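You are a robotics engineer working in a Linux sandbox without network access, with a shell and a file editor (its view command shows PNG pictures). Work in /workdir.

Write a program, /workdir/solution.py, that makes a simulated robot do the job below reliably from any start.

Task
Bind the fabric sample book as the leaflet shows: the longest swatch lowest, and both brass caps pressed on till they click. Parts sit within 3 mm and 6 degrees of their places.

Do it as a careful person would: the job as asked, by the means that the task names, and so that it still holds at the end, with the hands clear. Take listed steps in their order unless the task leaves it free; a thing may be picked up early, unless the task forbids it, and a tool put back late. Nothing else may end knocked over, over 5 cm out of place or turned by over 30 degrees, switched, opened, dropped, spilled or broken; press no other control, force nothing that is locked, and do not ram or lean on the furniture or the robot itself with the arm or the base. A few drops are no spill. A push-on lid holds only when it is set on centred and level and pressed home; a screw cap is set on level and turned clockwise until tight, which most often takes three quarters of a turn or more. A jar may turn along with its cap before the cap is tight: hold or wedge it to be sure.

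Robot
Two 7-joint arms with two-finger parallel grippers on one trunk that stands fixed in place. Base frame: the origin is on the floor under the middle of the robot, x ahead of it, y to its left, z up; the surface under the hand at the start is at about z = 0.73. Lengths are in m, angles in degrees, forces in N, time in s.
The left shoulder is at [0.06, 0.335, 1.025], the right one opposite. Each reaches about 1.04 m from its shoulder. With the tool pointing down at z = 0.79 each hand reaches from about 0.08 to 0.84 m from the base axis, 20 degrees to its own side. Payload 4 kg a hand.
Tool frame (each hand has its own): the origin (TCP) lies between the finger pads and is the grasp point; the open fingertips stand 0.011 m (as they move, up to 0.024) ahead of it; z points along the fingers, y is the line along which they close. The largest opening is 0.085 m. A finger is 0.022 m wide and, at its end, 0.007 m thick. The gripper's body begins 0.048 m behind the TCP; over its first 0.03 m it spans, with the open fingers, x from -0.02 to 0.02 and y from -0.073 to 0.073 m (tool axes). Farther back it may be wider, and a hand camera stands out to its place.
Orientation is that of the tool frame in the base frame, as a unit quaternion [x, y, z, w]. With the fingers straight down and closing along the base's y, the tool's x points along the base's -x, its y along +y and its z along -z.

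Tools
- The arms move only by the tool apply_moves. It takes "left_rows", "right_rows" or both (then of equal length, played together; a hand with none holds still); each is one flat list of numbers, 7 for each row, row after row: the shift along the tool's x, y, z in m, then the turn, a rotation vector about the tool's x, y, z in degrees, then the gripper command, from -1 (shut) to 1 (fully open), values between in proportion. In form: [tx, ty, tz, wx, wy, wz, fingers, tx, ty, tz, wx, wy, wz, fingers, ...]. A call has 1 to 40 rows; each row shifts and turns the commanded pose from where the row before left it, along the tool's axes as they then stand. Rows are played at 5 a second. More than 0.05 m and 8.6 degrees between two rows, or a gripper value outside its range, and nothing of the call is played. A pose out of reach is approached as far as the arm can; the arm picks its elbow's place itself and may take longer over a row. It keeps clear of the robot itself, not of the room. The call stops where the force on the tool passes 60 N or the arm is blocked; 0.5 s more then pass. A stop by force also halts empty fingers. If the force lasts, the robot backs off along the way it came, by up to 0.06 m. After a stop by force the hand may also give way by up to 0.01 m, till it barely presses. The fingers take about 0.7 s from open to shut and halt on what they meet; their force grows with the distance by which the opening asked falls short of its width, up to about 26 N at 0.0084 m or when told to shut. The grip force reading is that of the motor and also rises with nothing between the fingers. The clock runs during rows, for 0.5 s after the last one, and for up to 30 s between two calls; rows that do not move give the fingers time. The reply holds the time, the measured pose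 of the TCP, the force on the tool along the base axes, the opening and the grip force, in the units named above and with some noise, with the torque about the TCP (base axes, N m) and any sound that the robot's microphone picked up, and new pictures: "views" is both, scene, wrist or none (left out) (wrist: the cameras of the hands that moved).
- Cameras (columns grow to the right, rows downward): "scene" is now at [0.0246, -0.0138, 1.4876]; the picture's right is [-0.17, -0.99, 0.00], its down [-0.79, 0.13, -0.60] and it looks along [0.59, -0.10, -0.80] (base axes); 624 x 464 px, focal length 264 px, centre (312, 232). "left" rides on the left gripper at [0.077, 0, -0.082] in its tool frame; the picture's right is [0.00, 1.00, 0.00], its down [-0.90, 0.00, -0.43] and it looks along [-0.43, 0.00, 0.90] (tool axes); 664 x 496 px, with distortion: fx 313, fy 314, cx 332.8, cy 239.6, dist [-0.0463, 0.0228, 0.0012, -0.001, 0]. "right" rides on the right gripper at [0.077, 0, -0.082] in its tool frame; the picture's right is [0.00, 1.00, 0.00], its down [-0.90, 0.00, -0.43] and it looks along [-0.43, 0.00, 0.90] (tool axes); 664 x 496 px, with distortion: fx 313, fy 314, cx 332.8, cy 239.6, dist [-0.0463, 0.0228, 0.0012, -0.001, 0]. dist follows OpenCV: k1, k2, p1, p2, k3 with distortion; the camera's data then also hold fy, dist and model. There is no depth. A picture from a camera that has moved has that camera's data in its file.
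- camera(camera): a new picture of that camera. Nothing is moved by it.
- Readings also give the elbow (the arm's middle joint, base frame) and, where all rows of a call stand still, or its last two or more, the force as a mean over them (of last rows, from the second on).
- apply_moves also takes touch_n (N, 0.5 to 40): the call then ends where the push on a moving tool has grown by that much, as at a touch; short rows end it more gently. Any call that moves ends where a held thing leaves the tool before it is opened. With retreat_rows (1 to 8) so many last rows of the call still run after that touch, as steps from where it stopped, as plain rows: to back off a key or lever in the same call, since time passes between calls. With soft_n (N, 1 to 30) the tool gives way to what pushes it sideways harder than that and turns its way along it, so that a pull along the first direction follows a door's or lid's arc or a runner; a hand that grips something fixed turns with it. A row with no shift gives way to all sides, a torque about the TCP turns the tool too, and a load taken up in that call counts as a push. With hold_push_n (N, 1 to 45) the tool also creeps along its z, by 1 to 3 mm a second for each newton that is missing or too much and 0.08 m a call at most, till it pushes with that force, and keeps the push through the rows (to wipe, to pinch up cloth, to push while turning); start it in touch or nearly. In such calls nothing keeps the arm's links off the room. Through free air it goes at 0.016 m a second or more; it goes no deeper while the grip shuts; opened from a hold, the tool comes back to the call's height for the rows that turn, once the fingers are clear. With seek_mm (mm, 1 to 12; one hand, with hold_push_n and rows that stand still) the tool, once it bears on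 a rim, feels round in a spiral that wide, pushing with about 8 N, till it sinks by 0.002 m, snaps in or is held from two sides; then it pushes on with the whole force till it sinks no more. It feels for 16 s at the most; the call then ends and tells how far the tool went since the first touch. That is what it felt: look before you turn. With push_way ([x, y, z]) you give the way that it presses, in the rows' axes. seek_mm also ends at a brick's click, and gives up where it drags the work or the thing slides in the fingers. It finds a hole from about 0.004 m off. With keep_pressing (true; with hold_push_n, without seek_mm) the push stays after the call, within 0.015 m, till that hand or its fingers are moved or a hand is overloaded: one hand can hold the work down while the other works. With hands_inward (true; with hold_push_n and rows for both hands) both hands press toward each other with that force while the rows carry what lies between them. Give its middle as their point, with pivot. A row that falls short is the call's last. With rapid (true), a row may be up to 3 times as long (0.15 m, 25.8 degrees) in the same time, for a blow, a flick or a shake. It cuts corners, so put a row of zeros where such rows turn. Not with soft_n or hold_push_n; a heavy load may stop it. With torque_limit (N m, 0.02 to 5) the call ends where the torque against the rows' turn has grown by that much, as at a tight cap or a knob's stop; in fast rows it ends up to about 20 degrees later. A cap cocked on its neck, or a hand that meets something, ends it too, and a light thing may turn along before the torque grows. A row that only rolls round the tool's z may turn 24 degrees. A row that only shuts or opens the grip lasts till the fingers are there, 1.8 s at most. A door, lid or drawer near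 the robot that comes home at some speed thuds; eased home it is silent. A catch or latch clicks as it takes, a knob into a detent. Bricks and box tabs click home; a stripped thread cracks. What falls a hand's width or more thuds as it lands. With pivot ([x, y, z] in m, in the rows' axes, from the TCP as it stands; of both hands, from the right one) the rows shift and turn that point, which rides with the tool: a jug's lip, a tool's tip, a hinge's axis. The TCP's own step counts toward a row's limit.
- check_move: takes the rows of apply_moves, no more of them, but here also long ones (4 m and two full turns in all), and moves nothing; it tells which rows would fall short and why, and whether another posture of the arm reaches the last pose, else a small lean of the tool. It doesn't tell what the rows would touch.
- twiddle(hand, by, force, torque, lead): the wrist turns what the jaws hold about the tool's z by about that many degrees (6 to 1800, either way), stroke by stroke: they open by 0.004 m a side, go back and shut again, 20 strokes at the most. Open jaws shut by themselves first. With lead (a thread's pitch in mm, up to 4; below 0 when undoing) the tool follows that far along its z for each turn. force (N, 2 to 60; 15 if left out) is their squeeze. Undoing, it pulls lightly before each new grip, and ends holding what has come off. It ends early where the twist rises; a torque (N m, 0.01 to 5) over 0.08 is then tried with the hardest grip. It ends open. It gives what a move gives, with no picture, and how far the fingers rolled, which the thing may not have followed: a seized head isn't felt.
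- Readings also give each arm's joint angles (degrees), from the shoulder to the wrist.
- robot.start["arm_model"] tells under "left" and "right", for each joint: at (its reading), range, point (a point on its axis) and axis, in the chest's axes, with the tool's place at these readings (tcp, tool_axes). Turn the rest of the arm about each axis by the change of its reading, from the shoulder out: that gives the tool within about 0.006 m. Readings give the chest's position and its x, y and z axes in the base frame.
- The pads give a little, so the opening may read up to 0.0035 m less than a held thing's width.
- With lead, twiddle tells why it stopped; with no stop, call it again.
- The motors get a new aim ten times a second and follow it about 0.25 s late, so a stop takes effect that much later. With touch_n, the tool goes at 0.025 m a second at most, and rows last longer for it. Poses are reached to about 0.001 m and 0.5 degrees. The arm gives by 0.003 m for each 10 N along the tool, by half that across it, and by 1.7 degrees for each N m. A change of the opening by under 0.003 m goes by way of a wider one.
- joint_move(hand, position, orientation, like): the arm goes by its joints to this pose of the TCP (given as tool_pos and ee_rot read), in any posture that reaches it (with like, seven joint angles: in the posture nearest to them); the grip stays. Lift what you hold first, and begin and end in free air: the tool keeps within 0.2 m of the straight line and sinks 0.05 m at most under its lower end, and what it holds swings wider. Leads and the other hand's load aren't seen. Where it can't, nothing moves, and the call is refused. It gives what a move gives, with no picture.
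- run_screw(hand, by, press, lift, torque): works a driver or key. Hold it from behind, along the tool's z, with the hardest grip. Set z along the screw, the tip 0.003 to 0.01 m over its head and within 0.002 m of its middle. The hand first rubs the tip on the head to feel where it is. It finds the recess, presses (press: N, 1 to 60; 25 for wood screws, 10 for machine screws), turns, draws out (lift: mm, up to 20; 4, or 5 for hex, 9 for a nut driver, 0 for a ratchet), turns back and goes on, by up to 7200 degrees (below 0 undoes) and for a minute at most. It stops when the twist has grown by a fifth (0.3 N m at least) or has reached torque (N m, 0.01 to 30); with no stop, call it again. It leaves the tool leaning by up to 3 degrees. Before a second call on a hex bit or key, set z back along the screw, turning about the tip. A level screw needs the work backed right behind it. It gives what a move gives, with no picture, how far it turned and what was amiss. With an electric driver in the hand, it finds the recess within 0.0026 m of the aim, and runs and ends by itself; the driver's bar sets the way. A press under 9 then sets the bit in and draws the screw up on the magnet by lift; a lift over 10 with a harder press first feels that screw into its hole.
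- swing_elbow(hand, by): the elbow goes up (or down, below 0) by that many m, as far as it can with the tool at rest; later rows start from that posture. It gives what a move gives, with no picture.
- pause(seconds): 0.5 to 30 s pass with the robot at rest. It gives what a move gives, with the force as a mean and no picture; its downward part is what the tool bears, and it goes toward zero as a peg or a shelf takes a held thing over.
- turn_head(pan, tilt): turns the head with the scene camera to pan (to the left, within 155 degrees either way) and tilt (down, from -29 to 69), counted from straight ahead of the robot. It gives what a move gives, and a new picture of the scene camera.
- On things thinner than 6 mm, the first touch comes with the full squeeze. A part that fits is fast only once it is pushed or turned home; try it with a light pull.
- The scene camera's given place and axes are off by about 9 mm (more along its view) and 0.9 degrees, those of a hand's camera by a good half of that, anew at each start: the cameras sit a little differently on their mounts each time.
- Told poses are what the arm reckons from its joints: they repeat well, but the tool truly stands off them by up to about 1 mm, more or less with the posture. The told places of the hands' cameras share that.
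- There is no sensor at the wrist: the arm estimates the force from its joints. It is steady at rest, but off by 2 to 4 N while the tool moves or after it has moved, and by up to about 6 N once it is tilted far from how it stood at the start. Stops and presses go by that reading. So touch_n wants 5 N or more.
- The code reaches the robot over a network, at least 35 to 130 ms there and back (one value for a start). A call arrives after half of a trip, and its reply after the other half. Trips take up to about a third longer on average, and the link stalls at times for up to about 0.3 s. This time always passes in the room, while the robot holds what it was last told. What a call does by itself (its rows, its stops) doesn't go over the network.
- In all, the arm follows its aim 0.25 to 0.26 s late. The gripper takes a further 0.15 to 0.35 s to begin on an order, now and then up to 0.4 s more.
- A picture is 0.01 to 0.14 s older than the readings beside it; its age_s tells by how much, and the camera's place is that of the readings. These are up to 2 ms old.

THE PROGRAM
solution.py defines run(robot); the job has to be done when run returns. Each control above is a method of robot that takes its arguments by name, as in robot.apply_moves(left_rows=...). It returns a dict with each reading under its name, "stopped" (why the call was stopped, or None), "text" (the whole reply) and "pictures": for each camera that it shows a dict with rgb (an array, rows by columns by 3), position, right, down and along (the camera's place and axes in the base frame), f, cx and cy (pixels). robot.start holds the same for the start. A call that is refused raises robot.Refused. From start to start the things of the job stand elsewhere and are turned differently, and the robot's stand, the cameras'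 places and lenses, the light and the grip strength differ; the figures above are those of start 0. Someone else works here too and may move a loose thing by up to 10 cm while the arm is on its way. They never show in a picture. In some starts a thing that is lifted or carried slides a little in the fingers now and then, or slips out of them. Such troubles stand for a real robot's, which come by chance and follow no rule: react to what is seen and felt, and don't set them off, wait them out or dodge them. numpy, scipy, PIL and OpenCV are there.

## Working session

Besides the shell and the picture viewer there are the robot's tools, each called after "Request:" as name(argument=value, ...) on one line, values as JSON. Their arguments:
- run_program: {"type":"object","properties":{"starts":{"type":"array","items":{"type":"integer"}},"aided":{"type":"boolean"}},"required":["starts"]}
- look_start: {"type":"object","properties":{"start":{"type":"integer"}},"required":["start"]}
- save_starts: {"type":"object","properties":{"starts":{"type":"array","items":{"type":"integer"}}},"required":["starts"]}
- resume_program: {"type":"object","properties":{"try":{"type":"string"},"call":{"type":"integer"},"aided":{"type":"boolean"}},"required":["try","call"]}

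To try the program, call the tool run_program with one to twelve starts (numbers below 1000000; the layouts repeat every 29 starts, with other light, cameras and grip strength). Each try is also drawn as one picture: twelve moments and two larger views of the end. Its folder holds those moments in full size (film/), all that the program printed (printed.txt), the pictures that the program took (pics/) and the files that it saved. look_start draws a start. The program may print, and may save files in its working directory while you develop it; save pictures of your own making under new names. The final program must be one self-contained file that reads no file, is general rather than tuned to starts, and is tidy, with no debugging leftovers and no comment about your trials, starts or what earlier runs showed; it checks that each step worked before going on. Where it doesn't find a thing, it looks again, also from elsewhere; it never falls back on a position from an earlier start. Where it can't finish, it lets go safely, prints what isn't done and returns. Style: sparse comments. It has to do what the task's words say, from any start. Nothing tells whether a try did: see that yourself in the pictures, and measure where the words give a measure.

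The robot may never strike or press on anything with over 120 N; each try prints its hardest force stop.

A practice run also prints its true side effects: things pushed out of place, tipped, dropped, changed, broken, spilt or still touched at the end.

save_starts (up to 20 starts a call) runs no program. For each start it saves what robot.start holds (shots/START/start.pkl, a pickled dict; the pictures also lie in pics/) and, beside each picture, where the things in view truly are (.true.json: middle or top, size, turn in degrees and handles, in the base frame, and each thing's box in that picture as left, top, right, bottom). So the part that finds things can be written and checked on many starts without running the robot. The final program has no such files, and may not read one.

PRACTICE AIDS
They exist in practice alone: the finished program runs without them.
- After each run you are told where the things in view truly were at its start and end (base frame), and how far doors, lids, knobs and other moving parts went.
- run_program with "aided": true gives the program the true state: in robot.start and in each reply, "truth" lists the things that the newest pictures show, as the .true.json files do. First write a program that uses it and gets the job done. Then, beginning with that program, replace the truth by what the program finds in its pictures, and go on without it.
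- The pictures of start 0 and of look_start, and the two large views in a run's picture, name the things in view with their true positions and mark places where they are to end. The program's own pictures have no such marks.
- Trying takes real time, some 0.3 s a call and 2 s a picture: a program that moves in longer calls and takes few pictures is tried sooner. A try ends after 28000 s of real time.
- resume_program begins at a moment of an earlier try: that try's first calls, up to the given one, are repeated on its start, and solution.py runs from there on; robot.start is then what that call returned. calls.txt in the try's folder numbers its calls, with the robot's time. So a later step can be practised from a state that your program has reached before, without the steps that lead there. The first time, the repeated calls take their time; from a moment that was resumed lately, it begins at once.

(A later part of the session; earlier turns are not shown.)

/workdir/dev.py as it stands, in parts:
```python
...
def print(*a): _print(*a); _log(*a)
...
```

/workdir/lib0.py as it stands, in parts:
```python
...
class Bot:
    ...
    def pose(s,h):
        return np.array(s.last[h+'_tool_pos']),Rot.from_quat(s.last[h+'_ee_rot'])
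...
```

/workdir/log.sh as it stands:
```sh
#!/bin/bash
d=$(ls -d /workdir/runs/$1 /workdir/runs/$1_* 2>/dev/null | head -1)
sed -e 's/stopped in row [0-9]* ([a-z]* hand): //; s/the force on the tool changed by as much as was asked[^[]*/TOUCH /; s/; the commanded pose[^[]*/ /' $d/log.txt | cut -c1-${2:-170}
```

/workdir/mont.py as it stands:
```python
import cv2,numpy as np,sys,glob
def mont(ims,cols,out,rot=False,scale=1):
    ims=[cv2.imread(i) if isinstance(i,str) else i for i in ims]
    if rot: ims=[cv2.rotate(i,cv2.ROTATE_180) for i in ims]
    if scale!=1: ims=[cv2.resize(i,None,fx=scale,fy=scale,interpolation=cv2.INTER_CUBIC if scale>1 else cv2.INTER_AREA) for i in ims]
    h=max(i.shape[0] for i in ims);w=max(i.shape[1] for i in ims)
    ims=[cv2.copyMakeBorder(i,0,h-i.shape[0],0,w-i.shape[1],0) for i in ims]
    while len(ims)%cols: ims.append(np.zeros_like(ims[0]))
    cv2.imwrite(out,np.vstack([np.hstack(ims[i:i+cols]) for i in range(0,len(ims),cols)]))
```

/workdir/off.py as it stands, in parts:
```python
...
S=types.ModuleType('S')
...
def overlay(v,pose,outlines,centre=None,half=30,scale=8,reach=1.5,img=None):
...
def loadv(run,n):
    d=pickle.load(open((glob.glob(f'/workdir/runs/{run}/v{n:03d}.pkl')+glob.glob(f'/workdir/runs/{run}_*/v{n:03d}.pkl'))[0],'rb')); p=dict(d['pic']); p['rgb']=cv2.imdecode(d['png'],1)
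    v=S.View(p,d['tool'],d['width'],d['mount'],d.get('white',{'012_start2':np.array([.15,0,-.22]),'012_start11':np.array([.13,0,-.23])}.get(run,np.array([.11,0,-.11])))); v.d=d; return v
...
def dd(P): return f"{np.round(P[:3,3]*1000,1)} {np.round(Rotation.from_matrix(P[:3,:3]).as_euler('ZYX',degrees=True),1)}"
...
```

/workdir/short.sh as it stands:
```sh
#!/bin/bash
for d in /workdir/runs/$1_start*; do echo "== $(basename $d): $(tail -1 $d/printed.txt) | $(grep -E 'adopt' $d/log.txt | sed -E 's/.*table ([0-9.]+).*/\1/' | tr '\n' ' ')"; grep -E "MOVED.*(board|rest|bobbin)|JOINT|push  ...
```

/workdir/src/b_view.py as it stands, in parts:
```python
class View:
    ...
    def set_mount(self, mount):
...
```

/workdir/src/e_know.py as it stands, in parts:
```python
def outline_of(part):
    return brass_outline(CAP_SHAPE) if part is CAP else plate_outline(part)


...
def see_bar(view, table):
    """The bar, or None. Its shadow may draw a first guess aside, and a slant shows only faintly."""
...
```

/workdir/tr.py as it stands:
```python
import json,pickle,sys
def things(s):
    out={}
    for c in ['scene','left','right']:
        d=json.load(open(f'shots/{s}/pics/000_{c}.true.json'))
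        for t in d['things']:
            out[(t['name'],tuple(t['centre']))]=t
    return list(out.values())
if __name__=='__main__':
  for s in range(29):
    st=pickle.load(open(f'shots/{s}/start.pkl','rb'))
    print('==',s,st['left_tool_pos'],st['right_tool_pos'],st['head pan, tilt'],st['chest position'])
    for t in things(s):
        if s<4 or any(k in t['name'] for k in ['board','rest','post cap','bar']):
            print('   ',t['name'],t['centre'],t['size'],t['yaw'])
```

Request:
run_program(starts=[8,9,14,19,12,15,16,18,21,22,23,25], aided=true)

```text
start 8: the program ran to its end; ended at 337 s after 208 calls; force stops 0; side effects: none; picture: runs/014_start8/film.png
truly, at the start (base frame, m): sample book back board middle [0.633, -0.106, 0.76], turned -91.0 degrees; blue twill swatch middle [0.632, -0.186, 0.744], turned -90.0 degrees; yellow tweed swatch middle [0.609, 0.082, 0.744], turned -87.0 degrees; green velvet swatch middle [0.49, -0.262, 0.744], turned -90.0 degrees; pink linen swatch middle [0.456, -0.001, 0.744], turned -87.0 degrees; grey wool swatch middle [0.444, 0.074, 0.744], turned -87.0 degrees; red canvas swatch middle [0.63, -0.262, 0.744], turned -90.0 degrees; teal corduroy swatch middle [0.47, -0.186, 0.744], turned -90.0 degrees; sample book clamp bar middle [0.573, 0.004, 0.746], turned -87.0 degrees; brass post cap middle [0.674, -0.337, 0.736], turned -100.0 degrees; brass post cap middle [0.476, -0.324, 0.736], turned -65.0 degrees; ribbed card rest middle [0.541, 0.041, 0.736], turned -87.0 degrees; ribbed card rest middle [0.57, -0.224, 0.736], turned -90.0 degrees; black screw foot middle [0.615, -0.535, 0.841], turned -90.0 degrees; brass leg ferrule middle [0.615, -0.535, 0.826], turned -90.0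 degrees; white leg bead middle [0.615, -0.535, 0.815], turned -90.0 degrees
truly, at the end (base frame, m): sample book back board middle [0.635, -0.106, 0.76], turned -91.0 degrees; blue twill swatch middle [0.637, -0.106, 0.744], turned -91.0 degrees; yellow tweed swatch middle [0.646, -0.107, 0.749], turned -91.0 degrees; green velvet swatch middle [0.655, -0.107, 0.753], turned -91.0 degrees; pink linen swatch middle [0.663, -0.106, 0.758], turned -91.0 degrees; grey wool swatch middle [0.672, -0.107, 0.762], turned -91.0 degrees; red canvas swatch middle [0.68, -0.107, 0.767], turned -91.0 degrees; teal corduroy swatch middle [0.689, -0.107, 0.771], turned -91.0 degrees; sample book clamp bar middle [0.573, 0.004, 0.746], turned -87.0 degrees; brass post cap middle [0.674, -0.337, 0.736], turned -100.0 degrees; brass post cap middle [0.476, -0.324, 0.736], turned -65.0 degrees; ribbed card rest middle [0.57, -0.224, 0.736], turned -90.0 degrees; sample book leaflet middle [0.842, -0.098, 0.863], turned -90.0 degrees; ribbed card rest middle [0.541, 0.041, 0.736], turned -87.0 degrees; new beech bobbin middle [0.675, -0.405, 0.742], turned -90.0 degrees
Trying again to put the blue swatch on the posts: the blue swatch slipped out of the fingers.
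Trying again to put the yellow swatch on the posts: the yellow swatch slipped out of the fingers.
Trying again to put the pink swatch on the posts: the pink swatch slipped out of the fingers.
Trying again to put the clamp bar on the posts: the clamp bar is out of reach.
Trying again to put the clamp bar on the posts: the clamp bar is out of reach.
Trying again to put the clamp bar on the posts: the clamp bar is out of reach.
Trying again to put the clamp bar on the posts: the clamp bar is out of reach.
Trying again to put the clamp bar on the posts: the clamp bar is out of reach.
Trying again to put the clamp bar on the posts: the clamp bar is out of reach.
Trying again to put the clamp bar on the posts: the clamp bar is out of reach.
Trying again to put the clamp bar on the posts: the clamp bar is out of reach.
Not finished: could not put the clamp bar on the posts.
calls 208 pictures 50 cpu 56 clock 336.9

start 9: the program ran to its end; ended at 373 s after 254 calls; force stops 0; side effects: none; picture: runs/014_start9/film.png
truly, at the start (base frame, m): sample book back board middle [0.671, -0.082, 0.76], turned -85.0 degrees; blue twill swatch middle [0.656, -0.176, 0.744], turned -85.0 degrees; yellow tweed swatch middle [0.69, 0.116, 0.744], turned -90.0 degrees; green velvet swatch middle [0.522, -0.264, 0.744], turned -85.0 degrees; pink linen swatch middle [0.533, 0.04, 0.744], turned -90.0 degrees; grey wool swatch middle [0.525, 0.116, 0.744], turned -90.0 degrees; red canvas swatch middle [0.661, -0.252, 0.744], turned -85.0 degrees; teal corduroy swatch middle [0.495, -0.19, 0.744], turned -85.0 degrees; sample book clamp bar middle [0.65, 0.04, 0.746], turned -90.0 degrees; brass post cap middle [0.549, 0.169, 0.736], turned 36.0 degrees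; brass post cap middle [0.535, -0.106, 0.736], turned 160.0 degrees; ribbed card rest middle [0.598, -0.219, 0.736], turned -85.0 degrees; ribbed card rest middle [0.62, 0.078, 0.736], turned -90.0 degrees; black screw foot middle [0.665, -0.485, 0.841], turned -90.0 degrees; brass leg ferrule middle [0.665, -0.485, 0.826], turned -90.0 degrees; white leg bead middle [0.665, -0.485, 0.815], turned -90.0 degrees
truly, at the end (base frame, m): sample book back board middle [0.667, -0.052, 0.76], turned -86.0 degrees; blue twill swatch middle [0.67, -0.051, 0.744], turned -87.0 degrees; yellow tweed swatch middle [0.678, -0.051, 0.749], turned -87.0 degrees; green velvet swatch middle [0.687, -0.05, 0.753], turned -87.0 degrees; pink linen swatch middle [0.696, -0.049, 0.758], turned -87.0 degrees; grey wool swatch middle [0.704, -0.049, 0.762], turned -87.0 degrees; red canvas swatch middle [0.713, -0.049, 0.767], turned -86.0 degrees; teal corduroy swatch middle [0.721, -0.048, 0.771], turned -86.0 degrees; sample book clamp bar middle [0.737, -0.047, 0.777], turned -86.0 degrees; brass post cap middle [0.738, -0.062, 0.789], turned 41.0 degrees; brass post cap middle [0.736, -0.032, 0.789], turned 165.0 degrees; ribbed card rest middle [0.62, 0.078, 0.736], turned -90.0 degrees; sample book leaflet middle [0.885, -0.048, 0.863], turned -90.0 degrees; ribbed card rest middle [0.598, -0.219, 0.736], turned -85.0 degrees; new beech bobbin middle [0.725, -0.355, 0.742], turned -90.0 degrees
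Trying again to put the blue swatch on the posts: the board had moved.
The clamp bar missed the post; lining it up again.
The book is bound.
calls 254 pictures 61 cpu 56 clock 373.1

start 14: the program ran to its end; ended at 336 s after 226 calls; force stops 0; side effects: none; picture: runs/014_start14/film.png
truly, at the start (base frame, m): sample book back board middle [0.73, -0.018, 0.76], turned -77.0 degrees; blue twill swatch middle [0.7, -0.123, 0.744], turned -90.0 degrees; yellow tweed swatch middle [0.74, 0.166, 0.744], turned -90.0 degrees; green velvet swatch middle [0.558, -0.199, 0.744], turned -90.0 degrees; pink linen swatch middle [0.583, 0.09, 0.744], turned -90.0 degrees; grey wool swatch middle [0.575, 0.166, 0.744], turned -90.0 degrees; red canvas swatch middle [0.698, -0.199, 0.744], turned -90.0 degrees; teal corduroy swatch middle [0.538, -0.123, 0.744], turned -90.0 degrees; sample book clamp bar middle [0.7, 0.09, 0.746], turned -90.0 degrees; brass post cap middle [0.53, 0.031, 0.736], turned 176.0 degrees; brass post cap middle [0.493, 0.003, 0.736], turned 138.0 degrees; ribbed card rest middle [0.67, 0.128, 0.736], turned -90.0 degrees; ribbed card rest middle [0.638, -0.161, 0.736], turned -90.0 degrees; black screw foot middle [0.715, -0.435, 0.841], turned -90.0 degrees; brass leg ferrule middle [0.715, -0.435, 0.826], turned -90.0 degrees; white leg bead middle [0.715, -0.435, 0.815], turned -90.0 degrees
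truly, at the end (base frame, m): sample book back board middle [0.732, -0.017, 0.76], turned -76.0 degrees; blue twill swatch middle [0.734, -0.017, 0.744], turned -76.0 degrees; yellow tweed swatch middle [0.743, -0.015, 0.749], turned -76.0 degrees; green velvet swatch middle [0.751, -0.013, 0.753], turned -76.0 degrees; pink linen swatch middle [0.759, -0.011, 0.758], turned -76.0 degrees; grey wool swatch middle [0.767, -0.009, 0.762], turned -76.0 degrees; red canvas swatch middle [0.776, -0.006, 0.767], turned -76.0 degrees; teal corduroy swatch middle [0.784, -0.004, 0.771], turned -76.0 degrees; sample book clamp bar middle [0.8, 0.0, 0.777], turned -76.0 degrees; brass post cap middle [0.796, 0.014, 0.789], turned -169.0 degrees; brass post cap middle [0.803, -0.015, 0.789], turned 154.0 degrees; ribbed card rest middle [0.67, 0.128, 0.736], turned -90.0 degrees; sample book leaflet middle [0.942, 0.002, 0.863], turned -90.0 degrees; ribbed card rest middle [0.638, -0.161, 0.736], turned -90.0 degrees; new beech bobbin middle [0.775, -0.305, 0.742], turned -90.0 degrees
The book is bound.
calls 226 pictures 54 cpu 50 clock 336.2

start 19: the program ran to its end; ended at 407 s after 272 calls; force stops 0; side effects: none; picture: runs/014_start19/film.png
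truly, at the start (base frame, m): sample book back board middle [0.741, 0.054, 0.76], turned -91.0 degrees; blue twill swatch middle [0.732, -0.036, 0.744], turned -90.0 degrees; yellow tweed swatch middle [0.741, 0.233, 0.744], turned -90.0 degrees; green velvet swatch middle [0.59, -0.112, 0.744], turned -90.0 degrees; pink linen swatch middle [0.584, 0.157, 0.744], turned -90.0 degrees; grey wool swatch middle [0.576, 0.233, 0.744], turned -90.0 degrees; red canvas swatch middle [0.73, -0.112, 0.744], turned -90.0 degrees; teal corduroy swatch middle [0.57, -0.036, 0.744], turned -90.0 degrees; sample book clamp bar middle [0.701, 0.157, 0.746], turned -90.0 degrees; brass post cap middle [0.618, -0.198, 0.736], turned -105.0 degrees; brass post cap middle [0.56, -0.184, 0.736], turned -126.0 degrees; ribbed card rest middle [0.67, -0.074, 0.736], turned -90.0 degrees; black screw foot middle [0.715, -0.385, 0.841], turned -90.0 degrees; white leg bead middle [0.715, -0.385, 0.815], turned -90.0 degrees; grey leg baluster middle [0.715, -0.385, 0.796], turned -90.0 degrees; dark leg collar middle [0.715, -0.385, 0.778], turned -90.0 degrees
truly, at the end (base frame, m): sample book back board middle [0.742, 0.056, 0.76], turned -88.0 degrees; blue twill swatch middle [0.745, 0.057, 0.744], turned -89.0 degrees; yellow tweed swatch middle [0.754, 0.056, 0.749], turned -88.0 degrees; green velvet swatch middle [0.762, 0.056, 0.753], turned -88.0 degrees; pink linen swatch middle [0.771, 0.056, 0.758], turned -88.0 degrees; grey wool swatch middle [0.779, 0.057, 0.762], turned -88.0 degrees; red canvas swatch middle [0.788, 0.057, 0.767], turned -88.0 degrees; teal corduroy swatch middle [0.796, 0.057, 0.771], turned -88.0 degrees; sample book clamp bar middle [0.812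, 0.059, 0.777], turned -89.0 degrees; brass post cap middle [0.812, 0.073, 0.789], turned -118.0 degrees; brass post cap middle [0.813, 0.043, 0.789], turned -124.0 degrees; sample book leaflet middle [0.942, 0.052, 0.863], turned -90.0 degrees; ribbed card rest middle [0.67, -0.074, 0.736], turned -90.0 degrees; ribbed card rest middle [0.671, 0.195, 0.736], turned -90.0 degrees; black screw foot middle [0.715, -0.385, 0.841], turned -90.0 degrees; white leg bead middle [0.715, -0.385, 0.815], turned -90.0 degrees
Trying again to press a cap on till it clicks: the fingers did not get the post cap.
The book is bound.
calls 272 pictures 58 cpu 53 clock 407.0

start 12: the program ran to its end; ended at 346 s after 225 calls; force stops 0; side effects: none; picture: runs/014_start12/film.png
truly, at the start (base frame, m): sample book back board middle [0.706, 0.041, 0.76], turned -85.0 degrees; blue twill swatch middle [0.709, -0.043, 0.744], turned -90.0 degrees; yellow tweed swatch middle [0.72, 0.228, 0.744], turned -84.0 degrees; green velvet swatch middle [0.567, -0.12, 0.744], turned -90.0 degrees; pink linen swatch middle [0.572, 0.136, 0.744], turned -84.0 degrees; grey wool swatch middle [0.556, 0.211, 0.744], turned -84.0 degrees; red canvas swatch middle [0.707, -0.119, 0.744], turned -90.0 degrees; teal corduroy swatch middle [0.547, -0.044, 0.744], turned -90.0 degrees; sample book clamp bar middle [0.688, 0.148, 0.746], turned -84.0 degrees; brass post cap middle [0.577, 0.059, 0.736], turned 30.0 degrees; brass post cap middle [0.512, -0.183, 0.736], turned -62.0 degrees; ribbed card rest middle [0.647, -0.082, 0.736], turned -90.0 degrees; ribbed card rest middle [0.654, 0.183, 0.736], turned -84.0 degrees; black screw foot middle [0.715, -0.385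, 0.841], turned -90.0 degrees; white leg bead middle [0.715, -0.385, 0.815], turned -90.0 degrees; grey leg baluster middle [0.715, -0.385, 0.796], turned -90.0 degrees
truly, at the end (base frame, m): sample book back board middle [0.712, 0.041, 0.76], turned -82.0 degrees; blue twill swatch middle [0.715, 0.041, 0.744], turned -82.0 degrees; yellow tweed swatch middle [0.724, 0.042, 0.749], turned -82.0 degrees; green velvet swatch middle [0.732, 0.043, 0.753], turned -82.0 degrees; pink linen swatch middle [0.741, 0.044, 0.758], turned -82.0 degrees; grey wool swatch middle [0.749, 0.046, 0.762], turned -82.0 degrees; red canvas swatch middle [0.757, 0.047, 0.767], turned -82.0 degrees; teal corduroy swatch middle [0.766, 0.048, 0.771], turned -82.0 degrees; sample book clamp bar middle [0.782, 0.05, 0.777], turned -82.0 degrees; brass post cap middle [0.78, 0.065, 0.789], turned 38.0 degrees; brass post cap middle [0.784, 0.036, 0.789], turned -35.0 degrees; ribbed card rest middle [0.654, 0.183, 0.736], turned -84.0 degrees; ribbed card rest middle [0.647, -0.082, 0.736], turned -90.0 degrees; sample book leaflet middle [0.939, 0.055, 0.863], turned -90.0 degrees; new beech bobbin middle [0.775, -0.255, 0.742], turned -90.0 degrees
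The book is bound.
calls 225 pictures 57 cpu 54 clock 345.5

start 15: the program ran to its end; ended at 319 s after 214 calls; force stops 0; side effects: none; picture: runs/014_start15/film.png
truly, at the start (base frame, m): sample book back board middle [0.719, 0.067, 0.76], turned -92.0 degrees; blue twill swatch middle [0.757, -0.027, 0.744], turned -90.0 degrees; yellow tweed swatch middle [0.777, 0.232, 0.744], turned -89.0 degrees; green velvet swatch middle [0.615, -0.103, 0.744], turned -90.0 degrees; pink linen swatch middle [0.622, 0.152, 0.744], turned -89.0 degrees; grey wool swatch middle [0.612, 0.228, 0.744], turned -89.0 degrees; red canvas swatch middle [0.755, -0.103, 0.744], turned -90.0 degrees; teal corduroy swatch middle [0.595, -0.027, 0.744], turned -90.0 degrees; sample book clamp bar middle [0.739, 0.155, 0.746], turned -89.0 degrees; brass post cap middle [0.642, -0.186, 0.736], turned -1.0 degrees; brass post cap middle [0.54, 0.077, 0.736], turned -150.0 degrees; ribbed card rest middle [0.695, -0.065, 0.736], turned -90.0 degrees; ribbed card rest middle [0.708, 0.192, 0.736], turned -89.0 degrees; black screw foot middle [0.765, -0.385, 0.841], turned -90.0 degrees; white leg bead middle [0.765, -0.385, 0.815], turned -90.0 degrees; grey leg baluster middle [0.765, -0.385, 0.796], turned -90.0 degrees
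truly, at the end (base frame, m): sample book back board middle [0.724, 0.065, 0.76], turned -91.0 degrees; blue twill swatch middle [0.727, 0.067, 0.744], turned -93.0 degrees; yellow tweed swatch middle [0.735, 0.066, 0.749], turned -93.0 degrees; green velvet swatch middle [0.744, 0.065, 0.753], turned -91.0 degrees; pink linen swatch middle [0.752, 0.064, 0.758], turned -91.0 degrees; grey wool swatch middle [0.761, 0.064, 0.762], turned -91.0 degrees; red canvas swatch middle [0.769, 0.064, 0.767], turned -91.0 degrees; teal corduroy swatch middle [0.778, 0.064, 0.771], turned -91.0 degrees; sample book clamp bar middle [0.794, 0.064, 0.777], turned -91.0 degrees; brass post cap middle [0.794, 0.079, 0.789], turned 19.0 degrees; brass post cap middle [0.793, 0.049, 0.789], turned -149.0 degrees; ribbed card rest middle [0.695, -0.065, 0.736], turned -90.0 degrees; ribbed card rest middle [0.708, 0.192, 0.736], turned -89.0 degrees; sample book leaflet middle [0.992, 0.052, 0.863], turned -90.0 degrees; black screw foot middle [0.765, -0.385, 0.841], turned -90.0 degrees; white leg bead middle [0.765, -0.385, 0.815], turned -90.0 degrees
The book is bound.
calls 214 pictures 55 cpu 52 clock 318.8

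start 16: the program ran to its end; ended at 293 s after 168 calls; force stops 0; side effects: none; picture: runs/014_start16/film.png
truly, at the start (base frame, m): sample book back board middle [0.611, -0.051, 0.76], turned -90.0 degrees; blue twill swatch middle [0.615, -0.147, 0.744], turned -85.0 degrees; yellow tweed swatch middle [0.621, 0.119, 0.744], turned -90.0 degrees; green velvet swatch middle [0.479, -0.234, 0.744], turned -85.0 degrees; pink linen swatch middle [0.464, 0.043, 0.744], turned -90.0 degrees; grey wool swatch middle [0.456, 0.119, 0.744], turned -90.0 degrees; red canvas swatch middle [0.619, -0.222, 0.744], turned -85.0 degrees; teal corduroy swatch middle [0.453, -0.16, 0.744], turned -85.0 degrees; sample book clamp bar middle [0.581, 0.043, 0.746], turned -90.0 degrees; brass post cap middle [0.498, -0.337, 0.736], turned -32.0 degrees; brass post cap middle [0.459, 0.171, 0.736], turned -83.0 degrees; ribbed card rest middle [0.556, -0.19, 0.736], turned -85.0 degrees; ribbed card rest middle [0.551, 0.081, 0.736], turned -90.0 degrees; black screw foot middle [0.615, -0.485, 0.841], turned -90.0 degrees; new beech bobbin middle [0.675, -0.355, 0.742], turned -90.0 degrees; brass leg ferrule middle [0.615, -0.485, 0.826], turned -90.0 degrees
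truly, at the end (base frame, m): sample book back board middle [0.612, -0.053, 0.76], turned -90.0 degrees; blue twill swatch middle [0.631, 0.119, 0.744], turned -91.0 degrees; yellow tweed swatch middle [0.618, 0.118, 0.749], turned -89.0 degrees; green velvet swatch middle [0.479, -0.234, 0.744], turned -85.0 degrees; pink linen swatch middle [0.465, 0.043, 0.744], turned -90.0 degrees; grey wool swatch middle [0.457, 0.119, 0.744], turned -90.0 degrees; red canvas swatch middle [0.619, -0.222, 0.744], turned -85.0 degrees; teal corduroy swatch middle [0.453, -0.16, 0.744], turned -85.0 degrees; sample book clamp bar middle [0.582, 0.043, 0.746], turned -90.0 degrees; brass post cap middle [0.498, -0.337, 0.736], turned -32.0 degrees; brass post cap middle [0.459, 0.171, 0.736], turned -83.0 degrees; black screw foot middle [0.615, -0.485, 0.841], turned -90.0 degrees; brass leg ferrule middle [0.615, -0.485, 0.826], turned -90.0 degrees; white leg bead middle [0.615, -0.485, 0.815], turned -90.0 degrees; grey leg baluster middle [0.615, -0.485, 0.796], turned -90.0 degrees; dark leg collar middle [0.615, -0.485, 0.778], turned -90.0 degrees
Trying again to put the yellow swatch on the posts: the yellow swatch slipped out of the fingers.
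Trying again to put the yellow swatch on the posts: the yellow swatch slipped out of the fingers.
Trying again to put the yellow swatch on the posts: the board had moved.
Trying again to put the yellow swatch on the posts: the board had moved.
Trying again to put the yellow swatch on the posts: the board had moved.
Trying again to put the yellow swatch on the posts: the board had moved.
Trying again to put the yellow swatch on the posts: the board had moved.
Trying again to put the yellow swatch on the posts: the board had moved.
Not finished: could not put the yellow swatch on the posts.
calls 168 pictures 43 cpu 56 clock 292.6

start 18: the program ran to its end; ended at 324 s after 222 calls; force stops 0; side effects: none; picture: runs/014_start18/film.png
truly, at the start (base frame, m): sample book back board middle [0.682, 0.112, 0.76], turned -87.0 degrees; blue twill swatch middle [0.735, 0.013, 0.744], turned -93.0 degrees; yellow tweed swatch middle [0.745, 0.282, 0.744], turned -91.0 degrees; green velvet swatch middle [0.589, -0.054, 0.744], turned -93.0 degrees; pink linen swatch middle [0.587, 0.209, 0.744], turned -91.0 degrees; grey wool swatch middle [0.58, 0.285, 0.744], turned -91.0 degrees; red canvas swatch middle [0.729, -0.062, 0.744], turned -93.0 degrees; teal corduroy swatch middle [0.574, 0.023, 0.744], turned -93.0 degrees; sample book clamp bar middle [0.704, 0.207, 0.746], turned -91.0 degrees; brass post cap middle [0.565, -0.121, 0.736], turned -28.0 degrees; brass post cap middle [0.483, 0.129, 0.736], turned -67.0 degrees; ribbed card rest middle [0.675, 0.245, 0.736], turned -91.0 degrees; ribbed card rest middle [0.671, -0.021, 0.736], turned -93.0 degrees; black screw foot middle [0.715, -0.335, 0.841], turned -90.0 degrees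; white leg bead middle [0.715, -0.335, 0.815], turned -90.0 degrees
truly, at the end (base frame, m): sample book back board middle [0.683, 0.116, 0.76], turned -88.0 degrees; blue twill swatch middle [0.686, 0.117, 0.744], turned -88.0 degrees; yellow tweed swatch middle [0.695, 0.117, 0.749], turned -88.0 degrees; green velvet swatch middle [0.703, 0.117, 0.753], turned -88.0 degrees; pink linen swatch middle [0.712, 0.118, 0.758], turned -88.0 degrees; grey wool swatch middle [0.72, 0.118, 0.762], turned -88.0 degrees; red canvas swatch middle [0.729, 0.118, 0.767], turned -88.0 degrees; teal corduroy swatch middle [0.737, 0.118, 0.771], turned -88.0 degrees; sample book clamp bar middle [0.753, 0.119, 0.777], turned -88.0 degrees; brass post cap middle [0.753, 0.134, 0.789], turned -25.0 degrees; brass post cap middle [0.754, 0.104, 0.789], turned -65.0 degrees; ribbed card rest middle [0.675, 0.245, 0.736], turned -91.0 degrees; ribbed card rest middle [0.671, -0.021, 0.736], turned -93.0 degrees; black screw foot middle [0.715, -0.335, 0.841], turned -90.0 degrees; white leg bead middle [0.715, -0.335, 0.815], turned -90.0 degrees; sample book leaflet middle [0.942, 0.102, 0.863], turned -90.0 degrees
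The book is bound.
calls 222 pictures 56 cpu 50 clock 324.0

start 21: the program ran to its end; ended at 348 s after 229 calls; force stops 0; side effects: none; picture: runs/014_start21/film.png
truly, at the start (base frame, m): sample book back board middle [0.642, -0.048, 0.76], turned -90.0 degrees; blue twill swatch middle [0.689, -0.132, 0.744], turned -91.0 degrees; yellow tweed swatch middle [0.683, 0.114, 0.744], turned -96.0 degrees; green velvet swatch middle [0.545, -0.206, 0.744], turned -91.0 degrees; pink linen swatch middle [0.518, 0.055, 0.744], turned -96.0 degrees; grey wool swatch middle [0.519, 0.131, 0.744], turned -96.0 degrees; red canvas swatch middle [0.685, -0.208, 0.744], turned -91.0 degrees; teal corduroy swatch middle [0.527, -0.13, 0.744], turned -91.0 degrees; sample book clamp bar middle [0.635, 0.042, 0.746], turned -96.0 degrees; brass post cap middle [0.461, -0.034, 0.736], turned 155.0 degrees; brass post cap middle [0.739, -0.271, 0.736], turned 178.0 degrees; black screw foot middle [0.665, -0.485, 0.841], turned -90.0 degrees; white leg bead middle [0.665, -0.485, 0.815], turned -90.0 degrees; grey leg baluster middle [0.665, -0.485, 0.796], turned -90.0 degrees; dark leg collar middle [0.665, -0.485, 0.778], turned -90.0 degrees; split grey bobbin middle [0.665, -0.485, 0.76], turned -90.0 degrees
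truly, at the end (base frame, m): sample book back board middle [0.643, -0.047, 0.76], turned -89.0 degrees; blue twill swatch middle [0.646, -0.048, 0.744], turned -88.0 degrees; yellow tweed swatch middle [0.654, -0.048, 0.749], turned -88.0 degrees; green velvet swatch middle [0.663, -0.047, 0.753], turned -89.0 degrees; pink linen swatch middle [0.671, -0.047, 0.758], turned -89.0 degrees; grey wool swatch middle [0.68, -0.047, 0.762], turned -89.0 degrees; red canvas swatch middle [0.688, -0.046, 0.767], turned -89.0 degrees; teal corduroy swatch middle [0.697, -0.046, 0.771], turned -89.0 degrees; sample book clamp bar middle [0.713, -0.046, 0.777], turned -89.0 degrees; brass post cap middle [0.712, -0.03, 0.789], turned 151.0 degrees; brass post cap middle [0.713, -0.06, 0.789], turned 180.0 degrees; ribbed card rest middle [0.626, -0.169, 0.736], turned -91.0 degrees; ribbed card rest middle [0.609, 0.083, 0.736], turned -96.0 degrees; sample book leaflet middle [0.892, -0.048, 0.863], turned -90.0 degrees; new beech bobbin middle [0.725, -0.355, 0.742], turned -90.0 degrees
The book is bound.
calls 229 pictures 54 cpu 52 clock 347.7

start 22: the program ran to its end; ended at 357 s after 247 calls; force stops 0; side effects: none; picture: runs/014_start22/film.png
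truly, at the start (base frame, m): sample book back board middle [0.642, 0.052, 0.76], turned -90.0 degrees; blue twill swatch middle [0.653, -0.034, 0.744], turned -92.0 degrees; yellow tweed swatch middle [0.684, 0.221, 0.744], turned -88.0 degrees; green velvet swatch middle [0.509, -0.106, 0.744], turned -92.0 degrees; pink linen swatch middle [0.531, 0.138, 0.744], turned -88.0 degrees; grey wool swatch middle [0.519, 0.214, 0.744], turned -88.0 degrees; red canvas swatch middle [0.649, -0.11, 0.744], turned -92.0 degrees; teal corduroy swatch middle [0.491, -0.03, 0.744], turned -92.0 degrees; sample book clamp bar middle [0.647, 0.143, 0.746], turned -88.0 degrees; brass post cap middle [0.522, 0.029, 0.736], turned 35.0 degrees; brass post cap middle [0.504, -0.209, 0.736], turned 0.0 degrees; black screw foot middle [0.665, -0.385, 0.841], turned -90.0 degrees; ribbed card rest middle [0.59, -0.071, 0.736], turned -92.0 degrees; brass leg ferrule middle [0.665, -0.385, 0.826], turned -90.0 degrees; white leg bead middle [0.665, -0.385, 0.815], turned -90.0 degrees; grey leg baluster middle [0.665, -0.385, 0.796], turned -90.0 degrees
truly, at the end (base frame, m): sample book back board middle [0.645, 0.05, 0.76], turned -89.0 degrees; blue twill swatch middle [0.648, 0.05, 0.744], turned -89.0 degrees; yellow tweed swatch middle [0.657, 0.051, 0.749], turned -89.0 degrees; green velvet swatch middle [0.665, 0.049, 0.753], turned -88.0 degrees; pink linen swatch middle [0.674, 0.05, 0.758], turned -88.0 degrees; grey wool swatch middle [0.682, 0.05, 0.762], turned -88.0 degrees; red canvas swatch middle [0.691, 0.05, 0.767], turned -88.0 degrees; teal corduroy swatch middle [0.699, 0.051, 0.771], turned -88.0 degrees; sample book clamp bar middle [0.716, 0.052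, 0.777], turned -89.0 degrees; brass post cap middle [0.715, 0.066, 0.789], turned 37.0 degrees; brass post cap middle [0.716, 0.036, 0.789], turned 1.0 degrees; ribbed card rest middle [0.59, -0.071, 0.736], turned -92.0 degrees; ribbed card rest middle [0.616, 0.18, 0.736], turned -88.0 degrees; sample book leaflet middle [0.892, 0.052, 0.863], turned -90.0 degrees; new beech bobbin middle [0.725, -0.255, 0.742], turned -90.0 degrees
Trying again to put the grey swatch on the posts: the grey swatch slipped out of the fingers.
The book is bound.
calls 247 pictures 63 cpu 58 clock 357.4

start 23: the program ran to its end; ended at 385 s after 245 calls; force stops 0; side effects: none; picture: runs/014_start23/film.png
truly, at the start (base frame, m): sample book back board middle [0.706, 0.052, 0.76], turned -93.0 degrees; blue twill swatch middle [0.715, -0.071, 0.744], turned -80.0 degrees; yellow tweed swatch middle [0.74, 0.216, 0.744], turned -90.0 degrees; green velvet swatch middle [0.589, -0.171, 0.744], turned -80.0 degrees; pink linen swatch middle [0.583, 0.14, 0.744], turned -90.0 degrees; grey wool swatch middle [0.575, 0.216, 0.744], turned -90.0 degrees; red canvas swatch middle [0.727, -0.146, 0.744], turned -80.0 degrees; teal corduroy swatch middle [0.556, -0.1, 0.744], turned -80.0 degrees; sample book clamp bar middle [0.7, 0.14, 0.746], turned -90.0 degrees; brass post cap middle [0.522, 0.053, 0.736], turned 1.0 degrees; brass post cap middle [0.562, 0.079, 0.736], turned 99.0 degrees; ribbed card rest middle [0.661, -0.119, 0.736], turned -80.0 degrees; ribbed card rest middle [0.67, 0.178, 0.736], turned -90.0 degrees; black screw foot middle [0.715, -0.385, 0.841], turned -90.0 degrees; brass leg ferrule middle [0.715, -0.385, 0.826],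 turned -90.0 degrees; new beech bobbin middle [0.775, -0.255, 0.742], turned -90.0 degrees
truly, at the end (base frame, m): sample book back board middle [0.714, 0.052, 0.76], turned -90.0 degrees; blue twill swatch middle [0.717, 0.053, 0.744], turned -91.0 degrees; yellow tweed swatch middle [0.725, 0.053, 0.749], turned -91.0 degrees; green velvet swatch middle [0.734, 0.053, 0.753], turned -91.0 degrees; pink linen swatch middle [0.742, 0.052, 0.758], turned -91.0 degrees; grey wool swatch middle [0.751, 0.052, 0.762], turned -91.0 degrees; red canvas swatch middle [0.76, 0.052, 0.767], turned -91.0 degrees; teal corduroy swatch middle [0.768, 0.051, 0.771], turned -91.0 degrees; sample book clamp bar middle [0.784, 0.051, 0.777], turned -91.0 degrees; brass post cap middle [0.784, 0.066, 0.789], turned 2.0 degrees; brass post cap middle [0.784, 0.036, 0.789], turned 101.0 degrees; ribbed card rest middle [0.67, 0.178, 0.736], turned -90.0 degrees; ribbed card rest middle [0.661, -0.119, 0.736], turned -80.0 degrees; sample book leaflet middle [0.942, 0.052, 0.863], turned -90.0 degrees; black screw foot middle [0.715, -0.385, 0.841], turned -90.0 degrees; white leg bead middle [0.715, -0.385, 0.815], turned -90.0 degrees
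The book is bound.
calls 245 pictures 54 cpu 53 clock 385.2

start 25: the program ran to its end; ended at 338 s after 228 calls; force stops 0; side effects: none; picture: runs/014_start25/film.png
truly, at the start (base frame, m): sample book back board middle [0.564, 0.038, 0.76], turned -95.0 degrees; blue twill swatch middle [0.717, -0.065, 0.744], turned -92.0 degrees; yellow tweed swatch middle [0.745, 0.21, 0.744], turned -92.0 degrees; green velvet swatch middle [0.573, -0.136, 0.744], turned -92.0 degrees; pink linen swatch middle [0.585, 0.141, 0.744], turned -92.0 degrees; grey wool swatch middle [0.58, 0.217, 0.744], turned -92.0 degrees; red canvas swatch middle [0.713, -0.141, 0.744], turned -92.0 degrees; teal corduroy swatch middle [0.555, -0.06, 0.744], turned -92.0 degrees; sample book clamp bar middle [0.702, 0.136, 0.746], turned -92.0 degrees; brass post cap middle [0.486, 0.177, 0.736], turned 64.0 degrees; brass post cap middle [0.637, 0.271, 0.736], turned 48.0 degrees; ribbed card rest middle [0.674, 0.175, 0.736], turned -92.0 degrees; ribbed card rest middle [0.654, -0.101, 0.736], turned -92.0 degrees
truly, at the end (base frame, m): sample book back board middle [0.566, 0.037, 0.76], turned -94.0 degrees; blue twill swatch middle [0.569, 0.035, 0.744], turned -93.0 degrees; yellow tweed swatch middle [0.578, 0.036, 0.749], turned -95.0 degrees; green velvet swatch middle [0.586, 0.035, 0.753], turned -95.0 degrees; pink linen swatch middle [0.595, 0.035, 0.758], turned -95.0 degrees; grey wool swatch middle [0.603, 0.034, 0.762], turned -95.0 degrees; red canvas swatch middle [0.612, 0.033, 0.767], turned -95.0 degrees; teal corduroy swatch middle [0.62, 0.033, 0.771], turned -94.0 degrees; sample book clamp bar middle [0.636, 0.032,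 0.777], turned -94.0 degrees; brass post cap middle [0.635, 0.017, 0.789], turned 60.0 degrees; brass post cap middle [0.637, 0.047, 0.789], turned 45.0 degrees; ribbed card rest middle [0.654, -0.101, 0.736], turned -92.0 degrees; black screw foot middle [0.715, -0.385, 0.841], turned -90.0 degrees; ribbed card rest middle [0.674, 0.175, 0.736], turned -92.0 degrees; grey leg baluster middle [0.715, -0.385, 0.796], turned -90.0 degrees; dark leg collar middle [0.715, -0.385, 0.778], turned -90.0 degrees
The book is bound.
calls 228 pictures 55 cpu 50 clock 338.3
```

```bash
cd /workdir && ./short.sh 014; ./log.sh 014_start16 175 | sed -n '/approach yellow/,$p' | head -62
```

```text
== 014_start12: calls 225 pictures 57 cpu 54 clock 345.5 | 0.7296 0.7296 0.7292 0.7292 
  MOVED sample book back board [0.706 0.041 0.76 ] -> [0.712 0.041 0.76 ] 8.0 0
== 014_start14: calls 226 pictures 54 cpu 50 clock 336.2 | 0.7274 0.7274 0.7289 0.7287 
== 014_start15: calls 214 pictures 55 cpu 52 clock 318.8 | 0.7295 0.7295 0.7291 0.7291 
== 014_start16: calls 168 pictures 43 cpu 56 clock 292.6 | 0.7289 0.7289 0.7281 0.7281 
== 014_start18: calls 222 pictures 56 cpu 50 clock 324.0 | 0.7303 0.7303 0.7292 0.7292 
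== 014_start19: calls 272 pictures 58 cpu 53 clock 407.0 | 0.7285 0.7285 0.7294 0.7294 
    push 1.2
    push 1.1
    push 1.1
    push 0.9
    push 0.8
== 014_start21: calls 229 pictures 54 cpu 52 clock 347.7 | 0.7286 0.7286 0.7289 0.7289 
    push 0.9
== 014_start22: calls 247 pictures 63 cpu 58 clock 357.4 | 0.7291 0.7291 0.7299 0.7299 
== 014_start23: calls 245 pictures 54 cpu 53 clock 385.2 | 0.7280 0.7280 0.7281 0.7281 
    push 1.1
    push 1.1
    push 1.1
  MOVED sample book back board [0.706 0.052 0.76 ] -> [0.712 0.053 0.76 ] -2.0 0
== 014_start25: calls 228 pictures 55 cpu 50 clock 338.3 | 0.7292 0.7293 0.7294 0.7297 
  JOINT_MOVE left
== 014_start8: calls 208 pictures 50 cpu 56 clock 336.9 | 0.7309 0.7309 0.7293 0.7293 
    push -1.5
== 014_start9: calls 254 pictures 61 cpu 56 clock 373.1 | 0.7283 0.7283 0.7283 0.7288 
  MOVED sample book back board [ 0.671 -0.082  0.76 ] -> [ 0.665 -0.052  0.76 ] 5.0 0
    push 0.5
The clamp bar missed the post; lining it up again.
    approach yellow swatch left [680.4 118.9 740.9] [-0.2  0.   0. ] ang [-0. 20.  0.] open 0.066 back 0.015 truth [([0.621, 0.119, 0.744], 0.0, 0)]
    feel short -0.9 off [-0.   0.4]
    shut to 0.0460: 0.0499
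  [63] left stop=the held thing left the tool [] at [0.6352, -0.0516, 0.824] F=[0.0, 1.8, -0.4] w=0.0461
Trying again to put the yellow swatch on the posts: the yellow swatch slipped out of the fingers.
  MOVED yellow tweed swatch [0.621 0.119 0.744] -> [ 0.601 -0.051  0.749] -1.0 0
 v20 [65] left view_of_book t=154.7
    find_posts True () [682.3 -51.2 740.9] [0.8 0.  0. ]
    misfit None
 v21 [68] right approach t=161.8
    approach yellow swatch right [659.8 -52.6 743.9] [-0.7 -0.3 -0.4] ang [-1. 20. -0.] open 0.066 back 0.025 truth [([0.601, -0.051, 0.749], -1.0, 0)]
    feel short 0.0 off [ 0.2 -0. ]
    shut to 0.0460: 0.0499
  [73] right stop=the held thing left the tool [] at [0.6335, -0.0518, 0.8227] F=[-2.1, -0.6, 0.6] w=0.0461
Trying again to put the yellow swatch on the posts: the yellow swatch slipped out of the fingers.
 v22 [75] right view_of_book t=170.1
    find_posts True () [681.1 -50.7 740.1] [0.5 0.  0. ]
    misfit None
 v23 [77] right approach t=171.9
    approach yellow swatch right [660.4 -51.8 744.6] [ 2.3 -0.6 -0.2] ang [ 2. 21. -0.] open 0.066 back 0.025 truth [([0.602, -0.054, 0.749], 2.0, 0)]
    feel short -0.0 off [-0.2 -0.2]
    shut to 0.0460: 0.0499
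 v24 [83] right line_up t=178.4
    see_load slid 1.1 tipped 1.4 at [650.8 -51.  797.8] [0.3 0.  1.2] truth [([0.592, -0.052, 0.804], 1.0, 1)]
    find_posts False () [681.1 -50.7 740.1] [0.5 0.  0. ]
    feel short 1.4 off [ 0.8 -0.6]
  MOVED blue twill swatch [ 0.605 -0.051  0.799] -> [0.634 0.118 0.744] -2.0 0
 v25 [89] right search t=187.5
Trying again to put the yellow swatch on the posts: the board had moved.
 v26 [92] left approach t=194.7
    approach yellow swatch left [680.3 118.2 740.9] [0.2 0.  0. ] ang [ 0. 20.  0.] open 0.066 back 0.015 truth [([0.621, 0.118, 0.749], 0.0, 0)]
    feel short -0.7 off [0.  0.3]
    shut to 0.0460: 0.0504
 v27 [98] left line_up t=202.0
    see_load slid 4.8 tipped 3.9 at [651.  -53.2 805.6] [ 0.2 -3.7  1. ] truth [([0.592, -0.053, 0.809], 0.0, 1)]
    find_posts False () [681.6 -52.1 740.9] [0.3 0.  0. ]
    feel short -0.2 off [0.6 0. ]
 v28 [104] left search t=210.8
Trying again to put the yellow swatch on the posts: the board had moved.
 v29 [106] left approach t=212.6
 v30 [108] left approach t=213.8
    approach yellow swatch left [680.8 118.5 744.6] [-0.5 -1.8  0. ] ang [-0. 22.  0.] open 0.066 back 0.015 truth [([0.621, 0.119, 0.749], 0.0, 0)]
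    feel short 0.4 off [-0.4 -0.2]
    shut to 0.0460: 0.0499
 v31 [114] left line_up t=221.0
    see_load slid 0.9 tipped 1.9 at [651.5 -54.  799.8] [ 0.2 -1.9 -0.3] truth [([0.593, -0.054, 0.806], 0.0, 2)]
    find_posts False () [682.8 -54.  741.2] [-0.1  0.   0. ]
    feel short 3.6 off [0.6 0.4]
 v32 [121] left search t=231.3
Trying again to put the yellow swatch on the posts: the board had moved.
 v33 [123] left approach t=233.3
 v34 [125] left approach t=234.4
    approach yellow swatch left [681.2 118.8 745.4] [-1.3 -2.8 -0.4] ang [-1. 23. -0.] open 0.066 back 0.015 truth [([0.622, 0.12, 0.749], -1.0, 0)]
    feel short -0.6 off [0.  0.3]
    shut to 0.0460: 0.0499
 v35 [131] left line_up t=242.2
    see_load slid 0.7 tipped 1.8 at [652.6 -52.8 800.4] [ 0.3 -0.7  1.5] truth [([0.594, -0.053, 0.806], 1.0, 3)]
    find_posts False () [682.8 -52.4 741.3] [0.1 0.  0. ]
    feel short 3.6 off [ 1.1 -1.1]
 v36 [137] left search t=251.5
Trying again to put the yellow swatch on the posts: the board had moved.
 v37 [139] left approach t=253.3
```

```bash
cd /workdir && ./log.sh 014_start8 175 | grep -E -B3 -A1 "slipped"; ./log.sh 014_start22 175 | grep -E -B3 -A8 "slipped"; ./log.sh 014_start19 175 | grep -B4 "did not get";  ./log.sh 014_start9 175 | grep -B8 -A6 "missed"; grep -h "shut to 0.0000" runs/014_*/log.txt | awk '{print $4}' | sort | uniq -c | tr '\n' ' '
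```

```text
    feel short 0.4 off [-0.2 -0.3]
    shut to 0.0460: 0.05
  [43] right stop=the held thing left the tool [] at [0.6822, -0.1868, 0.8228] F=[-0.4, 0.6, 0.0] w=0.0456
Trying again to put the blue swatch on the posts: the blue swatch slipped out of the fingers.
 v16 [45] right view_of_book t=132.8
--
    feel short -0.7 off [-0.4 -0.1]
    shut to 0.0460: 0.05
  [71] left stop=the held thing left the tool [] at [0.6492, 0.0842, 0.8255] F=[-0.4, -1.2, 1.2] w=0.0459
Trying again to put the yellow swatch on the posts: the yellow swatch slipped out of the fingers.
 v22 [73] left view_of_book t=169.3
--
    feel short 0.9 off [-0.2  0.3]
    shut to 0.0460: 0.05
  [128] right stop=the held thing left the tool [] at [0.6571, -0.1084, 0.8238] F=[1.5, -0.6, 0.3] w=0.0459
Trying again to put the pink swatch on the posts: the pink swatch slipped out of the fingers.
  MOVED pink linen swatch [ 0.456 -0.001  0.744] -> [ 0.633 -0.107  0.758] -2.0 0
    feel short -0.2 off [-0.3 -0.4]
    shut to 0.0460: 0.05
  [122] left stop=the held thing left the tool [] at [0.6643, 0.0496, 0.8224] F=[-1.5, -2.3, -0.3] w=0.0461
Trying again to put the grey swatch on the posts: the grey swatch slipped out of the fingers.
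  MOVED grey wool swatch [0.519 0.214 0.744] -> [0.592 0.129 0.748] -2.0 5
 v35 [124] left view_of_book t=217.2
    find_posts True () [712.7  52.  741.1] [0.8 0.  0. ]
    misfit None
 v36 [126] left search t=218.8
 v37 [128] left search t=221.1
 v38 [130] left approach t=223.8
 v39 [132] left approach t=224.8
 v48 [222] left approach t=337.6
    approach post cap left [ 619.  -197.6  728.5] [0. 0. 0.] ang [ 0. 27.  0.] open 0.030 back 0.000 truth [([0.618, -0.198, 0.736], -15.0, 0), ([0.56, -0.184, 0.736], -36.0, 
    feel short -0.4 off [0.2 0.2]
    shut to 0.0000: 0.0
Trying again to press a cap on till it clicks: the fingers did not get the post cap.
    feel short -0.0 off [0.3 0.6]
    shut to 0.0000: 0.0581
 v49 [201] right line_up t=313.2
    see_load slid 0.4 tipped 0.4 at [704.8 -50.4 804.6] [ 2.9 -0.2 -0.1] truth [([0.705, -0.049, 0.81], 3.0, 0)]
    find_posts True () [734.4 -49.  740.8] [3.5 0.  0. ]
    feel short -0.5 off [-0.2  0.4]
 v50 [204] right enter t=315.9
    see_load slid 6.1 tipped 0.3 at [736.9 -50.  786.7] [ 3.7  0.1 -0.2] truth [([0.735, -0.048, 0.787], 4.0, 1)]
The clamp bar missed the post; lining it up again.
 v51 [207] right line_up t=318.4
    see_load slid 5.3 tipped 0.5 at [701.8 -50.1 803.9] [ 3.4 -0.4 -0. ] truth [([0.702, -0.049, 0.809], 3.0, 0)]
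    find_posts True () [734.6 -49.3 740.8] [3.2 0.  0. ]
    feel short -0.4 off [ 0.2 -0.3]
 v52 [210] right enter t=321.1
    see_load slid 3.3 tipped 0.5 at [736.  -49.9 784.4] [ 2.9 -0.4 -0.8] truth [([0.735, -0.048, 0.786], 3.0, 1)]
      1 0.0       1 0.0144       6 0.0147      13 0.0148       6 0.058       3 0.0581       1 0.0585 
```

```bash
cd /workdir && ./log.sh 014_start14 150 | sed -n 7,22p; ./log.sh 014_start19 220 | grep -A8 "did not get"; python - <<'E'
from off import *
for n in range(1,16):
    v=loadv('014_start8',n); f=S.see_bar(v,0.7295); print(n,f and (dd(f.pose),round(f.score,2),f.count))
E
```

```text
    adopt left [ 0.8  2.2 -3.3] [-0.11  0.02  0.38] table 0.7274 known [('post', 3), ('red', 1), ('grey', 1), ('green', 1), ('blue', 1), ('yellow', 1)
 v7 [16] left view_of_book t=43.4
    find_posts True () [799.9  -1.2 739.4] [11.4  0.   0. ]
  [18] left stop=TOUCH [] at [0.7146, -0.0182, 0.7676] F=[0.1, 0.8, 1.1] w=0.0
    feel short 10.0 off [-0.4  0.9]
    adopt left [ 0.8  2.2 -3.3] [-0.11  0.02  0.38] table 0.7274 known [('post', 3), ('red', 1), ('grey', 1), ('green', 1), ('blue', 1), ('yellow', 1)
 v8 [22] right look_round t=67.6
 v9 [24] right look_round t=71.3
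 v10 [26] right look_round t=74.2
 v11 [28] right look_round t=76.9
 v12 [30] right look_round t=79.5
 v13 [32] right look_round t=82.2
    adopt right [1.9 0.4 2.6] [ 0.34 -0.14  0.02] table 0.7289 known [('post', 3), ('red', 1), ('grey', 1), ('green', 1), ('blue', 1), ('yellow', 1), 
 v14 [34] right view_of_book t=96.5
    find_posts True () [797.9  -1.9 740.9] [13.  0.  0.]
  [36] right stop=TOUCH [] at [0.7154, -0.0224, 0.7666] F=[0.4, -3.8, 1.2] w=0.0
Trying again to press a cap on till it clicks: the fingers did not get the post cap.
 v49 [229] left view_of_book t=347.2
    find_posts False ({0},) [812.3  55.4 740.5] [0.2 0.  0. ]
    find_posts True (set(),) [812.7  55.2 740.5] [-0.4  0.   0. ]
  MOVED brass post cap [ 0.56  -0.184  0.736] -> [ 0.68  -0.249  0.736] -32.0 0
 v50 [232] right approach t=353.3
 v51 [234] right approach t=355.5
    approach post cap right [ 679.7 -248.4  729.4] [-0.  0.  0.] ang [-0. 41.  0.] open 0.030 back 0.000 truth [([0.68, -0.249, 0.736], -32.0, 0)]
    feel short -0.4 off [-0.2 -0.2]
1 ('[574.9   9.3 734.5] [  4.  -11.  -13.1]', 0.89, 80)
2 None
3 None
4 ('[568.8  11.6 738.6] [ 2.4 -0.  -0. ]', 0.88, 80)
5 ('[565.2   7.8 736.7] [ 3.2 -3.9 -6.2]', 0.95, 80)
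6 ('[576.9  11.  734.7] [ 2.7  0.2 -0. ]', 0.9, 80)
7 None
8 ('[577.    5.8 740.8] [ 2.5 -0.  -0.1]', 0.94, 80)
9 None
10 None
11 ('[578.8   2.5 736.6] [ 2.3  0.  -0.3]', 0.78, 80)
12 None
13 None
14 None
15 None
```

```bash
cd /workdir && python - <<'E'
from off import *
L=loadv('014_start8',7).d; R=loadv('014_start8',14).d
for n in range(1,14):
    v=loadv('014_start8',n); d=L if n<=7 else R; v.white=d['white']; v.set_mount(d['mount']); f=S.see_bar(v,d['table']); print(n,v.d['who'],f and (dd(f.pose),round(f.score,2),f.count))
    if f and f.pose[0,3]>0.7 or f and abs(f.pose[1,3])>0.05: cv2.imwrite('v/a.png',overlay(v,f.pose,[S.outline_of(S.BAR)],half=80,scale=3))
E
```

```text
1 look_round ('[570.5   4.4 741.9] [ 1.6 -0.  -0. ]', 0.86, 80)
2 look_round ('[570.8   4.9 744.3] [ 2.3  0.  -0.1]', 0.69, 80)
3 look_round ('[571.2   4.  743.5] [ 1.5  0.  -0. ]', 0.7, 80)
4 look_round ('[569.4   4.  748. ] [ 1.9 -0.   0. ]', 0.88, 80)
5 look_round ('[570.4   4.5 745.8] [ 2.2  0.  -0. ]', 0.95, 80)
6 look_round ('[570.8   4.6 743.2] [2.2 0.1 0. ]', 0.91, 80)
7 view_of_book None
8 look_round ('[571.2   2.7 745.4] [ 2.9 -0.  -0.1]', 0.91, 80)
9 look_round None
10 look_round None
11 look_round ('[572.    4.7 740. ] [ 2.4  0.  -0.2]', 0.79, 80)
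12 look_round None
13 look_round ('[ 798.3 -258.6  737.8] [84.6  0.   0.1]', 0.61, 80)
```

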